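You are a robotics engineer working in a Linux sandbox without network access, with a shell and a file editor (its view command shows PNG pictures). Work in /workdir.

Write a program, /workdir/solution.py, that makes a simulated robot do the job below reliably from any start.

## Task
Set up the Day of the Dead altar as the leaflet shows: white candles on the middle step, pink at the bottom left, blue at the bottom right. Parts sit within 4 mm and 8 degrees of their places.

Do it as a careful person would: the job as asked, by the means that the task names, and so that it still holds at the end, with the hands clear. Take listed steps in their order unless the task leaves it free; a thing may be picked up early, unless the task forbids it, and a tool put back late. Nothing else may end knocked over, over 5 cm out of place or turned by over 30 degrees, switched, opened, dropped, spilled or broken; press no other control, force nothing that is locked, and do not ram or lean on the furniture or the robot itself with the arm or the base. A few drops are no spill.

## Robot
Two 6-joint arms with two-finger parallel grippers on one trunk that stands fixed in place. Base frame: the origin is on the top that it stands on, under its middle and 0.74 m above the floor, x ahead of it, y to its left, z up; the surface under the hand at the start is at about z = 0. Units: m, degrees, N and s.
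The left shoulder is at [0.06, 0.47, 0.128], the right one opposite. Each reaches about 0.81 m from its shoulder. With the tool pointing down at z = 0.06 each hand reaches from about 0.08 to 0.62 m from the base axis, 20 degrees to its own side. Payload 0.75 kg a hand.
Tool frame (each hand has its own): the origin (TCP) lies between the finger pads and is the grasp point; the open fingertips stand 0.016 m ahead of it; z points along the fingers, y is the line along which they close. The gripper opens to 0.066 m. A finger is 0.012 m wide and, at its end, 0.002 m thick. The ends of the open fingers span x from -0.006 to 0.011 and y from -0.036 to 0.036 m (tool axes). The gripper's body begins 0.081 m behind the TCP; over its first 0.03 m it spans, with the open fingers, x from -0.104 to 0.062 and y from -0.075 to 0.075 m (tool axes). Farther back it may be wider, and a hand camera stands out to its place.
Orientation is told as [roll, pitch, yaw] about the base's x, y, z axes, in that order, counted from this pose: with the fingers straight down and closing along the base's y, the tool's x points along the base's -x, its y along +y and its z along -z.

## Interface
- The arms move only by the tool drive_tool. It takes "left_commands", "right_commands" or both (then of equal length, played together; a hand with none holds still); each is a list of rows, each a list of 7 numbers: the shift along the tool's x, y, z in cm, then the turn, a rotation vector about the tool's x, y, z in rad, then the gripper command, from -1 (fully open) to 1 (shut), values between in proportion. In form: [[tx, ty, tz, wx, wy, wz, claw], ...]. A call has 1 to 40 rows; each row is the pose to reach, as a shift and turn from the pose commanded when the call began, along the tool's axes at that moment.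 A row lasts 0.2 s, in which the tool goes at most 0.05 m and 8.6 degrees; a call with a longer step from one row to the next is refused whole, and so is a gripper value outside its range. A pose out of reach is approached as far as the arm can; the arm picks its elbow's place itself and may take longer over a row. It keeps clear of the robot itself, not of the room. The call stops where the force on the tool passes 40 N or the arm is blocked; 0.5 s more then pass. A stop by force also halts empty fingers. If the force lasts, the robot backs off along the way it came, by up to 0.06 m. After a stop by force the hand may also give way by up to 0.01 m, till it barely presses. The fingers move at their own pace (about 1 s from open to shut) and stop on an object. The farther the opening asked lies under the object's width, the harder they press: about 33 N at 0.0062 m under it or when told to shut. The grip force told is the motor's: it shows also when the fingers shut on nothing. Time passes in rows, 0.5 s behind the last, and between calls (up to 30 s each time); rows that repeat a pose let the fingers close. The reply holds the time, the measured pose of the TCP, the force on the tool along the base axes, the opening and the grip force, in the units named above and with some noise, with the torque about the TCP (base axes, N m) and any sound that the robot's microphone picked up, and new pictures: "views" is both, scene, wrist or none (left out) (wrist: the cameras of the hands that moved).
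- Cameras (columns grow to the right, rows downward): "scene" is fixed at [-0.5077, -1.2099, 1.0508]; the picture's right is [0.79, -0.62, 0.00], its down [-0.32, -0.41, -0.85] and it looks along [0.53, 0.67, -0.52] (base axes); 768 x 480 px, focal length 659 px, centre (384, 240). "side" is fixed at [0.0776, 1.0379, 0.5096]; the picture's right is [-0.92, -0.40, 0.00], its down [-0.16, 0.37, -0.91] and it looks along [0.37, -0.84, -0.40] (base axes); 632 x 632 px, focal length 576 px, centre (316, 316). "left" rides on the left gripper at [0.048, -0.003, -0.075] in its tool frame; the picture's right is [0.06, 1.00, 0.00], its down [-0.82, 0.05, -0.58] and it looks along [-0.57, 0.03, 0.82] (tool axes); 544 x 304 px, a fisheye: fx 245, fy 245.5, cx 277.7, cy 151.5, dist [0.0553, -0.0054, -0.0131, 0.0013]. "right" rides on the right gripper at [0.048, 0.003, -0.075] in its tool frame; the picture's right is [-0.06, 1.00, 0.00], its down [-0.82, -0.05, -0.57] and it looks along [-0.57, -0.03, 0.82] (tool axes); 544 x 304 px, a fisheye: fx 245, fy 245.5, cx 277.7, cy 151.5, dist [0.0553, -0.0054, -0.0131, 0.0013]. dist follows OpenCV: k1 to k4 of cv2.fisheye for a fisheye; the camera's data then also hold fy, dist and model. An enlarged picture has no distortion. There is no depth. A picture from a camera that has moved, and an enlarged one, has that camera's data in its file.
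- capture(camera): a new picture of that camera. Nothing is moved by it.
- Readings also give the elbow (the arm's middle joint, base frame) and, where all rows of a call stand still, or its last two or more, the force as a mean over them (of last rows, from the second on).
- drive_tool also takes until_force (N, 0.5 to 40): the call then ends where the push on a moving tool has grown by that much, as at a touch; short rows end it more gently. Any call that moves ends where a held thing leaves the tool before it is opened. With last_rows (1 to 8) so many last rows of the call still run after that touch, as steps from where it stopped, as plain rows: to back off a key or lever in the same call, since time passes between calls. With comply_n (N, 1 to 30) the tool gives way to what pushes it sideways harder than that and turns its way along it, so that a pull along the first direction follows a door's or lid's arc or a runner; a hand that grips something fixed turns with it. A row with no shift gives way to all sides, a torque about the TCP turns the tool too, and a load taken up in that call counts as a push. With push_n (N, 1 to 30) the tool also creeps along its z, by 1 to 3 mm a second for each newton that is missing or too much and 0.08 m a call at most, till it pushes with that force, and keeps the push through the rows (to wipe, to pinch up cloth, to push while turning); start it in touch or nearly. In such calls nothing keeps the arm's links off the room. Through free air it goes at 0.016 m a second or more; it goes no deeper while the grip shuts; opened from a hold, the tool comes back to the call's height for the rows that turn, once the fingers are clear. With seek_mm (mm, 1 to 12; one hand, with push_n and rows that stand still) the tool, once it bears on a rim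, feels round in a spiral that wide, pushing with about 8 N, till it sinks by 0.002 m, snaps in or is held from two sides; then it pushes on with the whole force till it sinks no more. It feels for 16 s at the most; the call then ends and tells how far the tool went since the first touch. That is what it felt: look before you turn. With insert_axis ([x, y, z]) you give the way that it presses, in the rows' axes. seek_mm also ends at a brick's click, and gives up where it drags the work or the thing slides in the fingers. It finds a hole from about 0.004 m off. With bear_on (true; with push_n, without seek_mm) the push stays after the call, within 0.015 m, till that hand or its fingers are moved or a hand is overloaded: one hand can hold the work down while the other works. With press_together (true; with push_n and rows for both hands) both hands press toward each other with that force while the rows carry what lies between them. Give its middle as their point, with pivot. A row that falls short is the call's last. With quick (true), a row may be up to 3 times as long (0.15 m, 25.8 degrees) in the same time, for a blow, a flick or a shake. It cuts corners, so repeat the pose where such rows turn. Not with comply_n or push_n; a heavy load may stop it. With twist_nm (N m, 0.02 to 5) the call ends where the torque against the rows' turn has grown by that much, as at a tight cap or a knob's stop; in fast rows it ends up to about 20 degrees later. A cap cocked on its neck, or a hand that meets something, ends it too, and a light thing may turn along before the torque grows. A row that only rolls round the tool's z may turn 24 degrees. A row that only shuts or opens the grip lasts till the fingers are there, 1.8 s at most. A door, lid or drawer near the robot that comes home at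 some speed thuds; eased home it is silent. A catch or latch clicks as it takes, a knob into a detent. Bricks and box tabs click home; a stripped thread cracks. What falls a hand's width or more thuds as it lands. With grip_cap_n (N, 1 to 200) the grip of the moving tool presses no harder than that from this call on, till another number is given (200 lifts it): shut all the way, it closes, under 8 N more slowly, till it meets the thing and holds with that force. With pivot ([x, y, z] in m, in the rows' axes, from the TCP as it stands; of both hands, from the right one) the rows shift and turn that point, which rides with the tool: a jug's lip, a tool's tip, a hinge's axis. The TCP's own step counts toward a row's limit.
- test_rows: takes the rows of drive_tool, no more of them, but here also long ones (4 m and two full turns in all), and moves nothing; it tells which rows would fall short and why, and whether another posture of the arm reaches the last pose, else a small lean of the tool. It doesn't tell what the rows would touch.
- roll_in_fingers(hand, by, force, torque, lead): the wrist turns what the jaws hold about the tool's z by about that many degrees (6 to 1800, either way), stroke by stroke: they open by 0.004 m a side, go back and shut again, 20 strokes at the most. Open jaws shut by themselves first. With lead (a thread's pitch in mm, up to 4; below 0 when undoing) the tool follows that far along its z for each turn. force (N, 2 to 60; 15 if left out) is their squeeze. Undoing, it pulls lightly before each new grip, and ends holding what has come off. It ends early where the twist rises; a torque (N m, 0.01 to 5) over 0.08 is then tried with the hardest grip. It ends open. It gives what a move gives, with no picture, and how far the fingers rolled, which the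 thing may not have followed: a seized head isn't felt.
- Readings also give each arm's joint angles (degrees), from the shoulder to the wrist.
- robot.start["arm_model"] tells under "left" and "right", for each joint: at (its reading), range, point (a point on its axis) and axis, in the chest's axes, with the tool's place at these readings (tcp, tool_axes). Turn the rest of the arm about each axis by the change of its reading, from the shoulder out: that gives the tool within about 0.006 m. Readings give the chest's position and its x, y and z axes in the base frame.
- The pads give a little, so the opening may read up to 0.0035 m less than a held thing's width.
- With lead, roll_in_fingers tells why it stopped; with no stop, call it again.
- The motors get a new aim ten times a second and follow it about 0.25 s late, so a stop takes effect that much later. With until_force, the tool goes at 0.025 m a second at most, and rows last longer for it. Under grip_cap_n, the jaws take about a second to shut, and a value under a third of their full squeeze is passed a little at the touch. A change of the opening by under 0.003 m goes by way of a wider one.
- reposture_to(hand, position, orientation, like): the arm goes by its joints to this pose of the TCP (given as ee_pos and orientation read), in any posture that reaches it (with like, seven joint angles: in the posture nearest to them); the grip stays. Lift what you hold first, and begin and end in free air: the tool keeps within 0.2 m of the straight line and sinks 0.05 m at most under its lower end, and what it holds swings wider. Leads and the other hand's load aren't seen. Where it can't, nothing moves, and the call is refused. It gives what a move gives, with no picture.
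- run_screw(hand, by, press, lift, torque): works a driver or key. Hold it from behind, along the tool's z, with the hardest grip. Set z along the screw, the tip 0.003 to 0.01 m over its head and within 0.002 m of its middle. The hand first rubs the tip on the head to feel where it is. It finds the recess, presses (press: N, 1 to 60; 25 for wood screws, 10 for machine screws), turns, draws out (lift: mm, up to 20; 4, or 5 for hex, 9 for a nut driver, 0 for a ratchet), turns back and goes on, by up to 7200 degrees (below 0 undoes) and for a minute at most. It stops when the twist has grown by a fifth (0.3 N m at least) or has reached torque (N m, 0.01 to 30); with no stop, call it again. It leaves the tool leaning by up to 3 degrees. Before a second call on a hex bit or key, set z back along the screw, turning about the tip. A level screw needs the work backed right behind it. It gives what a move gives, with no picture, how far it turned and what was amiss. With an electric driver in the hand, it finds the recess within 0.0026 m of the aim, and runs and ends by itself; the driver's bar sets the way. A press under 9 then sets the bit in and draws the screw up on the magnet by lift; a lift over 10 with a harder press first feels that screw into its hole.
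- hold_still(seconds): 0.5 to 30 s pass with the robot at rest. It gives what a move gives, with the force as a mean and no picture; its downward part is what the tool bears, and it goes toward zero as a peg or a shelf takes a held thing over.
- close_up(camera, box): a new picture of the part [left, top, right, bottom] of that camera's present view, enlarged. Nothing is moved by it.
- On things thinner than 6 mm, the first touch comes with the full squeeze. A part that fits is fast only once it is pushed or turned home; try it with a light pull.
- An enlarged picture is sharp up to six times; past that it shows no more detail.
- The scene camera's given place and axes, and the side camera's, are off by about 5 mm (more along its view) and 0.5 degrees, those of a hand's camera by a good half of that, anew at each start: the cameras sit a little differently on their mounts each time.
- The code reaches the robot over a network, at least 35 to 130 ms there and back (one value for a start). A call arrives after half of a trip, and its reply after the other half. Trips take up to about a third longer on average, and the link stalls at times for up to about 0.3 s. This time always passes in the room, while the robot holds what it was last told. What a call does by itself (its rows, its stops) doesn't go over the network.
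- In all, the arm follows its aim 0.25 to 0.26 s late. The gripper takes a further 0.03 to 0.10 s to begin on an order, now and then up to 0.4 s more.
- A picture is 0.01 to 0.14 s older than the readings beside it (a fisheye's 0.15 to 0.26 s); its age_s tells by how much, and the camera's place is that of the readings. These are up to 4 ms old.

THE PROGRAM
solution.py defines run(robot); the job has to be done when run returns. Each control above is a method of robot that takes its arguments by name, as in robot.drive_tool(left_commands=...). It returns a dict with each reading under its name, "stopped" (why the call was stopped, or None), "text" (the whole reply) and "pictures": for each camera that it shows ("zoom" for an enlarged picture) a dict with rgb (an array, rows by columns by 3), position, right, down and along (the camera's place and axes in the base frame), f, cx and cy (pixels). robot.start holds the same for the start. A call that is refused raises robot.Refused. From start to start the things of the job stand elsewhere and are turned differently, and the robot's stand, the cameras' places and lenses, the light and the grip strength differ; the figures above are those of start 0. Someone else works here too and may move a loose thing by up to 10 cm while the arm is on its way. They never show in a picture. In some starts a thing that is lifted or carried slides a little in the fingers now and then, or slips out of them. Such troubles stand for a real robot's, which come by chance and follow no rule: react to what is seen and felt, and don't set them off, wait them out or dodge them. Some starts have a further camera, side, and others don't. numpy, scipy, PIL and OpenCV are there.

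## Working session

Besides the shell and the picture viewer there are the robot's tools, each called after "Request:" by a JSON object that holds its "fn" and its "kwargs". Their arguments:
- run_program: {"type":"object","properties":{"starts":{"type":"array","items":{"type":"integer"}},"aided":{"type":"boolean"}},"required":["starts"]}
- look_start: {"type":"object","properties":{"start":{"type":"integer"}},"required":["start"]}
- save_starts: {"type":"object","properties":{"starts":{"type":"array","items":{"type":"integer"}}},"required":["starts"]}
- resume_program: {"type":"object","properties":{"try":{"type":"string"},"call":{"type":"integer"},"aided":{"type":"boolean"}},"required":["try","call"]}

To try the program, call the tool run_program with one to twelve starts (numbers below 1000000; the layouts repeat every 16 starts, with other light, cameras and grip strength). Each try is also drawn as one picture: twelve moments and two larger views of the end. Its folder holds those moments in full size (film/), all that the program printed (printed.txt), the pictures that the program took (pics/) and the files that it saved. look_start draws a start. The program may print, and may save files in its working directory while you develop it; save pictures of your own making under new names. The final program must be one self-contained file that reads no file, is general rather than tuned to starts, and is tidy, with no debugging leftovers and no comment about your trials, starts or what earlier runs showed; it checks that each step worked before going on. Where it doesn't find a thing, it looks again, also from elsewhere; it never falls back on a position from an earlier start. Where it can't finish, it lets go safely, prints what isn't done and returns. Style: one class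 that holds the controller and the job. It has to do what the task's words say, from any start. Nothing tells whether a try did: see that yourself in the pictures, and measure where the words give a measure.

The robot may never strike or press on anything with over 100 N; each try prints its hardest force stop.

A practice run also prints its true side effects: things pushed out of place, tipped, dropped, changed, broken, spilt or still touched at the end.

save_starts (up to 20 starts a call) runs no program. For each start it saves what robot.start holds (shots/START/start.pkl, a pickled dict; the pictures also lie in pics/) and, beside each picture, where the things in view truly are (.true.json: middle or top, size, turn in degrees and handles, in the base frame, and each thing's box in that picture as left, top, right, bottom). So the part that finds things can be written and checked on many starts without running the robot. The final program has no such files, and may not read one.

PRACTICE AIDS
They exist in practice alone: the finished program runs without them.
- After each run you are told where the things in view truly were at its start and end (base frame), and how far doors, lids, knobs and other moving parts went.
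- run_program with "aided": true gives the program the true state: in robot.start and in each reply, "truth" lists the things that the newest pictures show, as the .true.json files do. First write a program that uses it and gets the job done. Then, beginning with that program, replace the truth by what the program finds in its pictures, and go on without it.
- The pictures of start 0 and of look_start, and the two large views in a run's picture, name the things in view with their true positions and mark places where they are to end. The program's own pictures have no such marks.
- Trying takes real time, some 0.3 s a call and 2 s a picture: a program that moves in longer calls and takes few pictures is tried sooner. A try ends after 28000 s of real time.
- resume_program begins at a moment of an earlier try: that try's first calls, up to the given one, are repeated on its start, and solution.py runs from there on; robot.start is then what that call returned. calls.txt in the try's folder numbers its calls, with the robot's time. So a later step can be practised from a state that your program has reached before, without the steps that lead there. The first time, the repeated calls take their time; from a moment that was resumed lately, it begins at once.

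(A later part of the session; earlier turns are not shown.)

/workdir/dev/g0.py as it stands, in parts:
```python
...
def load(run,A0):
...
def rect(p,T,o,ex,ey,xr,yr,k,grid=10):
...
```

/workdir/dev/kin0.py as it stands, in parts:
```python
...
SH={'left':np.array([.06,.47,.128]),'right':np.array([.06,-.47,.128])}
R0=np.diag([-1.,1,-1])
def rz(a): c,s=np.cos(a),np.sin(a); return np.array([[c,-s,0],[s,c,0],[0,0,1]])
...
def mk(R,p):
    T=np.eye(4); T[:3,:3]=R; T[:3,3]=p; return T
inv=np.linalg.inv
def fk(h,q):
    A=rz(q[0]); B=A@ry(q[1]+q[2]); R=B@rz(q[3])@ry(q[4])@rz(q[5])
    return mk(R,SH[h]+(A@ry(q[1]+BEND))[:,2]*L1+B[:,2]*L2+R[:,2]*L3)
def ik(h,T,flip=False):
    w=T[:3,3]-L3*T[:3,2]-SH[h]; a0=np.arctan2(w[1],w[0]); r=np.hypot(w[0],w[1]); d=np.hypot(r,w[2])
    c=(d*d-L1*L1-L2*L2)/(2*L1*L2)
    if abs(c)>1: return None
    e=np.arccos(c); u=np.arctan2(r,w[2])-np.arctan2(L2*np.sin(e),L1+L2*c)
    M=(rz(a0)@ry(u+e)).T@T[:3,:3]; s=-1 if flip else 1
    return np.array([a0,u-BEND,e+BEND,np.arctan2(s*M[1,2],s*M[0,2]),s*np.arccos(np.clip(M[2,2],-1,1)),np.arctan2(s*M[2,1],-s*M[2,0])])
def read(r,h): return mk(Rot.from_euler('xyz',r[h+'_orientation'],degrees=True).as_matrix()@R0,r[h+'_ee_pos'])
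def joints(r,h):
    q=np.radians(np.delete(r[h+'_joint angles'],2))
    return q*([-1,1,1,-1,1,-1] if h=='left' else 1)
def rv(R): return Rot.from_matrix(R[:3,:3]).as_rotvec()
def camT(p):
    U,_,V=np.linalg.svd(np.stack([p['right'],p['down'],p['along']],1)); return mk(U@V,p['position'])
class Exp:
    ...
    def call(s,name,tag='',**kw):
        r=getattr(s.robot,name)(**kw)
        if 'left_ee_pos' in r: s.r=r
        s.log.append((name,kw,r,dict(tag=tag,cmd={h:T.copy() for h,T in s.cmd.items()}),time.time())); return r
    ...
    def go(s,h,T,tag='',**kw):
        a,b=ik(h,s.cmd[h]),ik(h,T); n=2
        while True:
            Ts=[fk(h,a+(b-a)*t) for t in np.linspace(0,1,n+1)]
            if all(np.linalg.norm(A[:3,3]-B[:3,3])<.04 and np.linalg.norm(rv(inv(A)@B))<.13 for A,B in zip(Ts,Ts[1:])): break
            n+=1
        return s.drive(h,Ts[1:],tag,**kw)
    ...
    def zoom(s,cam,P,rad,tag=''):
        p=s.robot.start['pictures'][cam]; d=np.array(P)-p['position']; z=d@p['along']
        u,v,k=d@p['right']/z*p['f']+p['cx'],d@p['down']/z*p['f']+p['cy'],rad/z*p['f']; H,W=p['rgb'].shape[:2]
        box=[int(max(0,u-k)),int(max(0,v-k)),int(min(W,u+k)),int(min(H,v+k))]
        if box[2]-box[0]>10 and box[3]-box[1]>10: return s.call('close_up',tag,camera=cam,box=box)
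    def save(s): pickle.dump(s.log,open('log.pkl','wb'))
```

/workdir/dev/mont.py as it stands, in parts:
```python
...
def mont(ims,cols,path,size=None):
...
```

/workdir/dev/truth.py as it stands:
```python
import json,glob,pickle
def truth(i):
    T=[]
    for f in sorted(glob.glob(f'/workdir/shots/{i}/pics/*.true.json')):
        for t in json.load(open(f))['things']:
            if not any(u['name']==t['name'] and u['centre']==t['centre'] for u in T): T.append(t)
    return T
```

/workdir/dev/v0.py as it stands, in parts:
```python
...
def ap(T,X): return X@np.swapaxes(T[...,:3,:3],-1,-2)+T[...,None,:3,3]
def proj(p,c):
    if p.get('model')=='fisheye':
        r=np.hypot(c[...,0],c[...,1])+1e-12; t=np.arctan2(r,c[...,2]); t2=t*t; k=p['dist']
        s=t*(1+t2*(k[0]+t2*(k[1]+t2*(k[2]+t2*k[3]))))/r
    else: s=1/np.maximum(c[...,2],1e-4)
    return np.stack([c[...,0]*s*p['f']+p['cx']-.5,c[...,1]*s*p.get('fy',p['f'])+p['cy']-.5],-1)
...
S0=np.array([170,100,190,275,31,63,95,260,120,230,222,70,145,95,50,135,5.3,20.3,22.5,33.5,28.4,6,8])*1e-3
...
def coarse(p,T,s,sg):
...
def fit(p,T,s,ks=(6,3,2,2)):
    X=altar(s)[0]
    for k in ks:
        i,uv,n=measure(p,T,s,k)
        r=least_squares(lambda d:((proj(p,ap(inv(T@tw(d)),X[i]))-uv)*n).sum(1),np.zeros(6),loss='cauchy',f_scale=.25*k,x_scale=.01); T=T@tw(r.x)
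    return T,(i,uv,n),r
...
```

View /tmp/a.png

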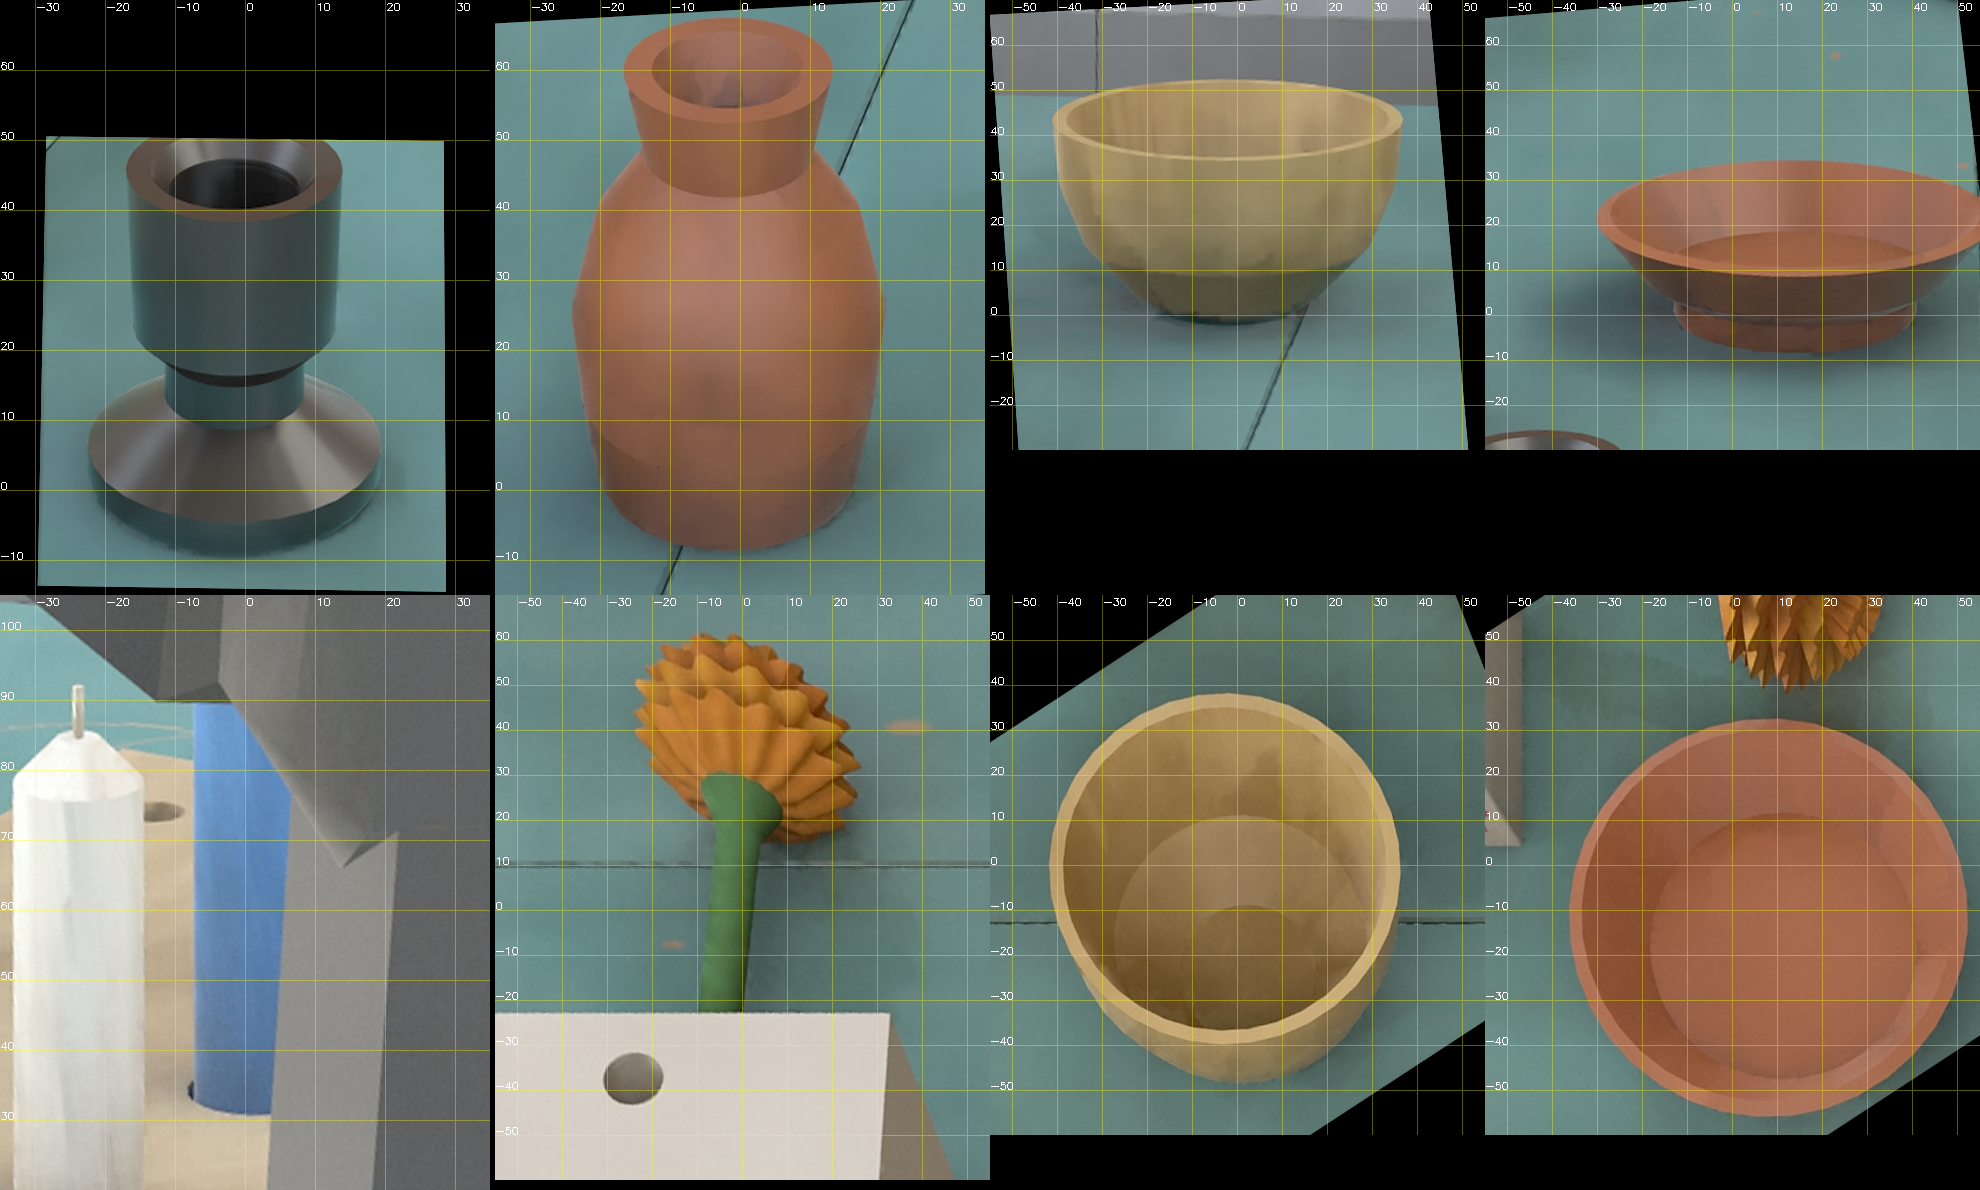

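```bash
cd /workdir/dev; cat > a8.py <<'E'
from g0 import *
cams,pics=load('005_start4',[.2315,.1205,0])
ims=[]
H=[(p,r) for t,c,p,r in pics if t=='hand']; F=[(p,r) for t,c,p,r in pics if t=='fing']
for k in (0,1,2):
    p,r=H[k]; T=read(r,'left'); ims.append(rect(p,cams['side'],T[:3,3],T[:3,1 if k<2 else 0],-T[:3,2],(-100,100) if k<2 else (-130,80),(-30,240),3,20))
for k in (0,1,2):
    p,r=F[k]; T=read(r,'left'); ims.append(rect(p,cams['side'],T[:3,3],T[:3,1 if k<2 else 0],-T[:3,2],(-60,60),(-30,80),5,10))
mont(ims,3,'/tmp/a.png'); im=cv2.imread('/tmp/a.png'); cv2.imwrite('/tmp/a.png',im[:1370])
E
python3 a8.py
```

```text
(no output)
```

View /tmp/a.png

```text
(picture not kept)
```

```bash
cd /workdir/dev; python3 -c "
from g0 import *
for A in([.2315,.1205,0],[.2325,.119,0]):
    cams,pics=load('005_start4',A); print(cams['side'])
H=[(p,r) for t,c,p,r in pics if t=='hand']
for p,r in H: print(r['left_ee_pos'],r['left_orientation'],r['stopped'],p['rgb'].mean(),proj(p,ap(inv(cams['side']),np.array([r['left_ee_pos']]))))
"
```

```text
[[-0.94 -0.12  0.32  0.14]
 [-0.34  0.31 -0.89  1.14]
 [ 0.   -0.94 -0.33  0.39]
 [ 0.    0.    0.    1.  ]]
[[-0.94 -0.12  0.32  0.14]
 [-0.34  0.31 -0.89  1.14]
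 [ 0.   -0.94 -0.33  0.39]
 [ 0.    0.    0.    1.  ]]
[0.2223, 0.449, 0.5732] [92.4, -39.7, -30.6] None 92.22553059739359 [[ 732.72 -298.59]]
[0.2222, 0.4492, 0.5732] [92.3, -39.6, -30.5] None 92.23342529909736 [[ 732.93 -298.78]]
[0.2215, 0.4494, 0.5736] [-93.1, -50.2, 153.4] None 92.23849009239973 [[ 734.87 -300.37]]
[0.2214, 0.4496, 0.5736] [-93.0, -50.2, 153.3] None 92.2431760067831 [[ 735.09 -300.56]]
```

```bash
cd /workdir/dev; python3 -c "
from g0 import *
L=pickle.load(open('../runs/005_start4/log.pkl','rb'))
for n,kw,r,m,_ in L:
    if n=='drive_tool' and m['tag']!='claw':
        h='left' if 'left_commands' in kw else 'right'
        print(h,m['tag'],len(kw[h+'_commands']),r['time'],np.degrees(ik(h,m['cmd'][h])).round(),np.degrees(joints(r,h)),r['stopped'],[l for l in r['text'].split('\n') if not l.startswith(('left','right','time','chest'))])
"
```

```text
left  25 2.9 [-140.  -26.   60. -180.  149.    0.] [-59.1 -21.7  78.6  75.5 125.6   0.2] None []
right  24 5.5 [140. -26.  60. 180. 149.  -0.] [ 74.1 -17.2  73.6 -66.6 125.8  22.2] None []
left pose 38 11.4 [ -8.  -2.  82.  -0. 100.  62.] [-71.5 -22.5  84.9 114.7 125.7  -3.3] None []
left pose 2 16.0 [ -8.  -2.  82.   0. 100.  62.] [-71.5 -22.5  84.9 114.8 125.7  -3.2] None []
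left pose 13 22.0 [ -8.  -2.  82.   0. 100. -28.] [-71.7 -22.6  85.  115.  125.8 -93. ] None []
left pose 2 26.5 [ -8.  -2.  82.   0. 100. -28.] [-71.7 -22.6  85.  115.  125.8 -93.2] None []
left  5 30.9 [ 0.  0. 90.  0. 60.  0.] [-69.7 -35.3  91.9 145.6 108.  -56.3] None []
left mid 10 33.7 [-45.   1.  92.  -4.  70.  13.] [-39.   12.5  46.9 102.7  81.5 -20.8] None []
left  11 47.2 [  0. -25.  85.   0. 115.   0.] [-70.1 -15.4  94.6 112.7 125.6 -65.2] None []
right mid 39 48.0 [60. 34. 43. -1. 86.  2.] [ 74.7 -17.6  73.3 -67.9 125.8  22.5] None []
right  18 60.3 [  0. -25.  85.   0. 115.   0.] [ 74.8 -17.7  73.4 -68.2 125.7  22.4] None []
```

```bash
cd /workdir/dev; cat > e3.py <<'E'
def run(robot):
    e=Exp(robot); t0=time.time()
    def both(qs,tag):
        kw={}
        for h in SH:
            I=inv(e.cmd[h]); m=np.array([-1,1,1,-1,1,-1]) if h=='left' else 1
            kw[h+'_commands']=[[*map(float,(I@fk(h,q*m))[:3,3]*100),*map(float,rv(I@fk(h,q*m))),-1] for q in qs]; e.cmd[h]=fk(h,qs[-1]*m)
        e.call('drive_tool',tag,**kw)
    try:
        for h in SH:
            T=fk(h,np.radians([0,-20,85,0,110,0])); e.cmd[h]=T
            e.call('reposture_to','rep',hand=h,position=T[:3,3].tolist(),orientation=Rot.from_matrix(T[:3,:3]@R0).as_euler('xyz',degrees=True).tolist())
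        S=robot.start['pictures']['side']['position']
        if S[2]<.4:
            e.zoom('side',[.38,.09,.05],.22,'altar')
            p=np.array([.37,.30,S[2]-.12]); az=np.arctan2(*(p-S)[1::-1])
            for a in (0,np.pi/2):
                for c in (-1,1):
                    e.claw['left']=c; e.go('left',mk(rz(az+a)@R0,p),'pose'); e.call('hold_still','settle',seconds=2)
                    e.zoom('side',p+[0,0,.1],.15,'hand'); e.zoom('side',p+[0,0,.02],.06,'fing'); e.call('capture','wr',camera='left')
            e.claw['left']=-1
        rng=np.random.default_rng(1)
        for pose in ([35,-20,100,0,95,0],[40,10,70,20,95,40],[42,25,55,-20,80,-60],[40,0,105,10,40,120],[30,-30,130,0,78,0]):
            q=np.radians(pose)
            for h in SH: e.go(h,fk(h,q*([-1,1,1,-1,1,-1] if h=='left' else 1)),'go')
            b=np.radians([.25,.85,.6,.6,.35,.5])
            for k in list(np.r_[np.arange(0,2.1,.25),np.arange(1.75,-2.1,-.25)])+[0,2,0,-2,0,3,1,-3,0,4,-4,0]:
                both([q+b*k*[1,1,-1,1,1,1]],'id')
    finally: e.save()
    print('t',t0,time.time())
E
cat kin0.py e3.py > ../solution.py
```

```text
(no output)
```

Request:
{"fn": "run_program", "kwargs": {"starts": [4,9], "aided": true}}

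```text
start 4: the program crashed; ended at 128 s after 139 calls; force stops 0; side effects: none; picture: runs/006_start4/film.png
truly, at the start (base frame, m): wooden cross middle [0.495, -0.205, 0.084], turned -90.0 degrees; clay candlestick middle [0.205, 0.113, 0.022], turned 23.0 degrees; altar candle middle [0.42, -0.129, 0.052], turned -90.0 degrees; clay candlestick middle [0.323, 0.311, 0.022], turned 143.0 degrees; altar candle middle [0.42, -0.23, 0.052], turned -90.0 degrees; clay candlestick middle [0.401, 0.477, 0.022], turned -180.0 degrees; altar candle middle [0.42, -0.28, 0.052], turned -90.0 degrees; clay candlestick middle [0.423, 0.613, 0.022], turned -80.0 degrees; altar candle middle [0.42, -0.18, 0.052], turned -90.0 degrees; bud vase middle [0.292, 0.506, 0.029], turned 89.0 degrees; paper marigold middle [0.446, -0.094, 0.032], turned -150.0 degrees; bud vase middle [0.189, 0.266, 0.029], turned -115.0 degrees; paper marigold middle [0.489, -0.397, 0.014], turned 54.0 degrees; cane arch middle [0.516, 0.443, 0.117], turned -94.0 degrees; vine ring middle [0.326, 0.605, 0.008], turned -36.0 degrees; gourd bowl middle [0.311, -0.339, 0.021], turned -114.0 degrees
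truly, at the end (base frame, m): wooden cross middle [0.495, -0.205, 0.084], turned -90.0 degrees; clay candlestick middle [0.205, 0.113, 0.022], turned 23.0 degrees; altar candle middle [0.42, -0.129, 0.052], turned -90.0 degrees; clay candlestick middle [0.323, 0.311, 0.022], turned 143.0 degrees; altar candle middle [0.42, -0.23, 0.052], turned -90.0 degrees; clay candlestick middle [0.401, 0.477, 0.022], turned -180.0 degrees; altar candle middle [0.42, -0.28, 0.052], turned -90.0 degrees; clay candlestick middle [0.423, 0.613, 0.022], turned -80.0 degrees; altar candle middle [0.42, -0.18, 0.052], turned -90.0 degrees; bud vase middle [0.292, 0.506, 0.029], turned 89.0 degrees; paper marigold middle [0.446, -0.094, 0.032], turned -150.0 degrees; bud vase middle [0.189, 0.266, 0.029], turned -115.0 degrees; paper marigold middle [0.489, -0.397, 0.014], turned 54.0 degrees; cane arch middle [0.516, 0.443, 0.117], turned -94.0 degrees; vine ring middle [0.326, 0.605, 0.008], turned -36.0 degrees; gourd bowl middle [0.311, -0.339, 0.021], turned -114.0 degrees
Traceback (most recent call last):
  File "solution.py", line 86, in run
    both([q+b*k*[1,1,-1,1,1,1]],'id')
    ~~~~^^^^^^^^^^^^^^^^^^^^^^^^^^^^^
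  File "solution.py", line 66, in both
    e.call('drive_tool',tag,**kw)
    ~~~~~~^^^^^^^^^^^^^^^^^^^^^^^
  File "solution.py", line 34, in call
    r=getattr(s.robot,name)(**kw)
Refused: row 1 steps farther than a row can; nothing moved

start 9: the program crashed; ended at 108 s after 118 calls; force stops 0; side effects: none; picture: runs/006_start9/film.png
truly, at the start (base frame, m): wooden cross middle [0.487, -0.3, 0.084], turned -92.0 degrees; clay candlestick middle [0.286, 0.525, 0.022], turned 34.0 degrees; altar candle middle [0.415, -0.222, 0.052], turned -92.0 degrees; clay candlestick middle [0.292, 0.303, 0.022], turned 14.0 degrees; altar candle middle [0.411, -0.322, 0.052], turned -92.0 degrees; clay candlestick middle [0.249, 0.443, 0.022], turned -162.0 degrees; altar candle middle [0.409, -0.371, 0.052], turned -92.0 degrees; clay candlestick middle [0.115, 0.223, 0.022], turned 26.0 degrees; altar candle middle [0.413, -0.272, 0.052], turned -92.0 degrees; bud vase middle [0.426, 0.422, 0.029], turned 85.0 degrees; paper marigold middle [0.529, -0.113, 0.013], turned -179.0 degrees; bud vase middle [0.381, 0.539, 0.029], turned -93.0 degrees; paper marigold middle [0.577, -0.174, 0.013], turned 160.0 degrees; cane arch middle [0.528, 0.453, 0.117], turned -90.0 degrees; vine ring middle [0.428, 0.319, 0.008], turned -98.0 degrees; gourd bowl middle [0.217, -0.34, 0.021], turned 87.0 degrees
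truly, at the end (base frame, m): wooden cross middle [0.487, -0.3, 0.084], turned -92.0 degrees; clay candlestick middle [0.286, 0.525, 0.022], turned 34.0 degrees; altar candle middle [0.415, -0.222, 0.052], turned -92.0 degrees; clay candlestick middle [0.292, 0.303, 0.022], turned 14.0 degrees; altar candle middle [0.411, -0.322, 0.052], turned -92.0 degrees; clay candlestick middle [0.249, 0.443, 0.022], turned -162.0 degrees; altar candle middle [0.409, -0.371, 0.052], turned -92.0 degrees; clay candlestick middle [0.115, 0.223, 0.022], turned 26.0 degrees; altar candle middle [0.413, -0.272, 0.052], turned -92.0 degrees; bud vase middle [0.426, 0.422, 0.029], turned 85.0 degrees; paper marigold middle [0.529, -0.113, 0.013], turned -179.0 degrees; bud vase middle [0.381, 0.539, 0.029], turned -93.0 degrees; paper marigold middle [0.577, -0.174, 0.013], turned 160.0 degrees; cane arch middle [0.528, 0.453, 0.117], turned -90.0 degrees; vine ring middle [0.428, 0.319, 0.008], turned -98.0 degrees; gourd bowl middle [0.217, -0.34, 0.021], turned 87.0 degrees
Traceback (most recent call last):
  File "solution.py", line 86, in run
    both([q+b*k*[1,1,-1,1,1,1]],'id')
    ~~~~^^^^^^^^^^^^^^^^^^^^^^^^^^^^^
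  File "solution.py", line 66, in both
    e.call('drive_tool',tag,**kw)
    ~~~~~~^^^^^^^^^^^^^^^^^^^^^^^
  File "solution.py", line 34, in call
    r=getattr(s.robot,name)(**kw)
Refused: row 1 steps farther than a row can; nothing moved
```

```bash
cd /workdir/dev; cat > a9.py <<'E'
from g0 import *
W,Hh=300,220; im=np.full((Hh*4,W*6,3),255,'u1')
for row,(run,h) in enumerate([(a,h) for a in('006_start4','006_start9') for h in SH]):
    L=pickle.load(open(f'../runs/{run}/log.pkl','rb'))
    for n,kw,r,m,_ in L[1:3]:
        if kw['hand']==h: print(h,r['time'],np.degrees(ik(h,read(r,h))-ik(h,m['cmd'][h])))
    D=np.degrees([(ik(h,m['cmd'][h]),ik(h,read(r,h))) for n,kw,r,m,_ in L[1:] if m['tag']=='id']).reshape(5,-1,2,6)
    for k,d in enumerate(D):
        e=d[:,0]-d[:,1]; print(run,h,d[0,0].round(),'g',(e[[31,35]].mean(0)+e[[33,36]].mean(0))/2,'f',abs(e[[31,35]].mean(0)-e[[33,36]].mean(0))/2,'slow',abs(e[7:9].mean(0)-e[23:26].mean(0))/2)
        for j in range(6):
            b=[.25,.85,.6,.6,.35,.5][j]; x=(d[:,0,j]-d[0,0,j])/b*33+W/2+j*W; y=-(d[:,1,j]-d[:,1,j].mean())/b*28+Hh/2+row*Hh
            if k in(0,2):
                c=[(255,0,0),0,(0,0,255)][k]; P=np.c_[x,y].astype('i4'); cv2.polylines(im,[P[:26]],False,c)
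                for p in P: cv2.circle(im,tuple(map(int,p)),2,c,-1)
cv2.imwrite('/tmp/b.png',im)
cams,pics=load('006_start4',[.2315,.1205,0]); A=mk(np.eye(3),[.2315,.1205,0])
ims=[]
H=[(p,r) for t,c,p,r in pics if t=='hand']; F=[(p,r) for t,c,p,r in pics if t=='fing']; Ts=[]
for t,c,p,r in pics:
    if t=='wr':
        T,me,res=fit(p,coarse(p,inv(A)@camT(p),S0,np.array([.006]*3+[.05]*3)),S0); Ts.append(A@T@inv(camT(p))@read(r,'left')); print((abs(res.fun)<.5).sum())
for k in (0,1,2):
    p,r=H[k]; T=Ts[k]; ims.append(rect(p,cams['side'],T[:3,3],T[:3,1 if k<2 else 0],-T[:3,2],(-100,100) if k<2 else (-130,80),(-30,240),3,20))
for k in (0,1,2):
    p,r=F[k]; T=Ts[k]; ims.append(rect(p,cams['side'],T[:3,3],T[:3,1 if k<2 else 0],-T[:3,2],(-60,60),(-30,80),5,10))
mont(ims,3,'/tmp/a.png'); im=cv2.imread('/tmp/a.png'); cv2.imwrite('/tmp/a.png',im[:1370]); print(im.mean())
E
python3 a9.py
```

```text
left 0.9 [-0.23  0.81  1.    0.21 -0.22  0.14]Traceback (most recent call last):
  File "/workdir/dev/a9.py", line 7, in <module>
    D=np.degrees([(ik(h,m['cmd'][h]),ik(h,read(r,h))) for n,kw,r,m,_ in L[1:] if m['tag']=='id']).reshape(5,-1,2,6)
ValueError: cannot reshape array of size 1308 into shape (5,newaxis,2,6)
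```

```bash
cd /workdir/dev; sed -i 's/\]).reshape(5,-1,2,6)/]); D=np.array([D[37*k:37*k+35] for k in range(3)])/; s/\[31,35\]/[31]/g; s/\[33,36\]/[33]/g' a9.py; python3 a9.py
```

```text
left 0.9 [-0.23  0.81  1.    0.21 -0.22  0.14]
006_start4 left [-35. -20. 100.  -0.  95.   0.] g [-0.04 -0.33 -0.64 -0.11 -0.06 -0.04] f [0.21 0.43 0.45 0.26 0.17 0.53] slow [0.07 0.34 0.32 0.16 0.15 0.13]
006_start4 left [-40.  10.  70. -20.  95. -40.] g [ 0.2  -0.84 -0.61 -0.23  0.2   0.29] f [0.18 0.51 0.25 0.08 0.04 0.29] slow [0.06 0.59 0.36 0.07 0.1  0.12]
006_start4 left [-42.  25.  55.  20.  80.  60.] g [-0.07 -1.67  0.27  0.1  -0.22 -0.17] f [0.09 0.76 0.4  0.17 0.31 0.27] slow [0.14 0.59 0.23 0.12 0.01 0.12]
right 2.4 [ 0.15  0.71  0.15 -0.01 -0.06  0.14]
006_start4 right [ 35. -20. 100.   0.  95.  -0.] g [ 0.14 -0.45 -0.7   0.15  0.06  0.15] f [0.14 0.52 0.47 0.13 0.25 0.15] slow [0.03 0.31 0.37 0.19 0.08 0.2 ]
006_start4 right [40. 10. 70. 20. 95. 40.] g [ 0.08 -1.14 -0.15  0.09 -0.12 -0.03] f [0.22 0.87 0.66 0.16 0.29 0.32] slow [0.07 0.54 0.23 0.12 0.04 0.04]
006_start4 right [ 42.  25.  55. -20.  80. -60.] g [-0.02 -1.75  0.35 -0.06 -0.37  0.18] f [0.04 0.69 0.52 0.24 0.31 0.15] slow [0.1  0.59 0.14 0.12 0.06 0.13]
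left 1.1 [-0.09  0.89  0.88  0.12 -0.17 -0.15]
006_start9 left [-35. -20. 100.  -0.  95.   0.] g [ 0.1  -0.61 -0.38 -0.06 -0.21  0.05] f [0.25 0.64 0.55 0.13 0.1  0.21] slow [0.07 0.43 0.32 0.08 0.08 0.19]
006_start9 left [-40.  10.  70. -20.  95. -40.] g [-0.06 -1.1  -0.22 -0.24 -0.17 -0.04] f [0.18 0.92 0.84 0.1  0.43 0.26] slow [0.03 0.62 0.35 0.18 0.15 0.02]
006_start9 left [-42.  25.  55.  20.  80.  60.] g [-0.04 -1.69  0.4   0.06 -0.53 -0.24] f [0.22 0.98 0.54 0.06 0.25 0.41] slow [0.03 0.55 0.12 0.15 0.03 0.06]
right 2.4 [ 0.18  0.79  0.79 -0.02 -0.28  0.27]
006_start9 right [ 35. -20. 100.   0.  95.  -0.] g [-0.08 -0.39 -0.65  0.11  0.14  0.08] f [0.01 0.51 0.38 0.29 0.17 0.03] slow [0.16 0.42 0.4  0.13 0.2  0.22]
006_start9 right [40. 10. 70. 20. 95. 40.] g [ 0.1  -0.96 -0.23  0.23 -0.21 -0.05] f [0.19 0.73 0.35 0.1  0.07 0.15] slow [0.05 0.53 0.19 0.2  0.07 0.07]
006_start9 right [ 42.  25.  55. -20.  80. -60.] g [ 0.06 -1.67  0.27 -0.09 -0.53  0.19] f [0.32 0.78 0.23 0.08 0.23 0.27] slow [0.11 0.56 0.12 0.07 0.08 0.03]
428
199
237
242
101.22713055501121
```

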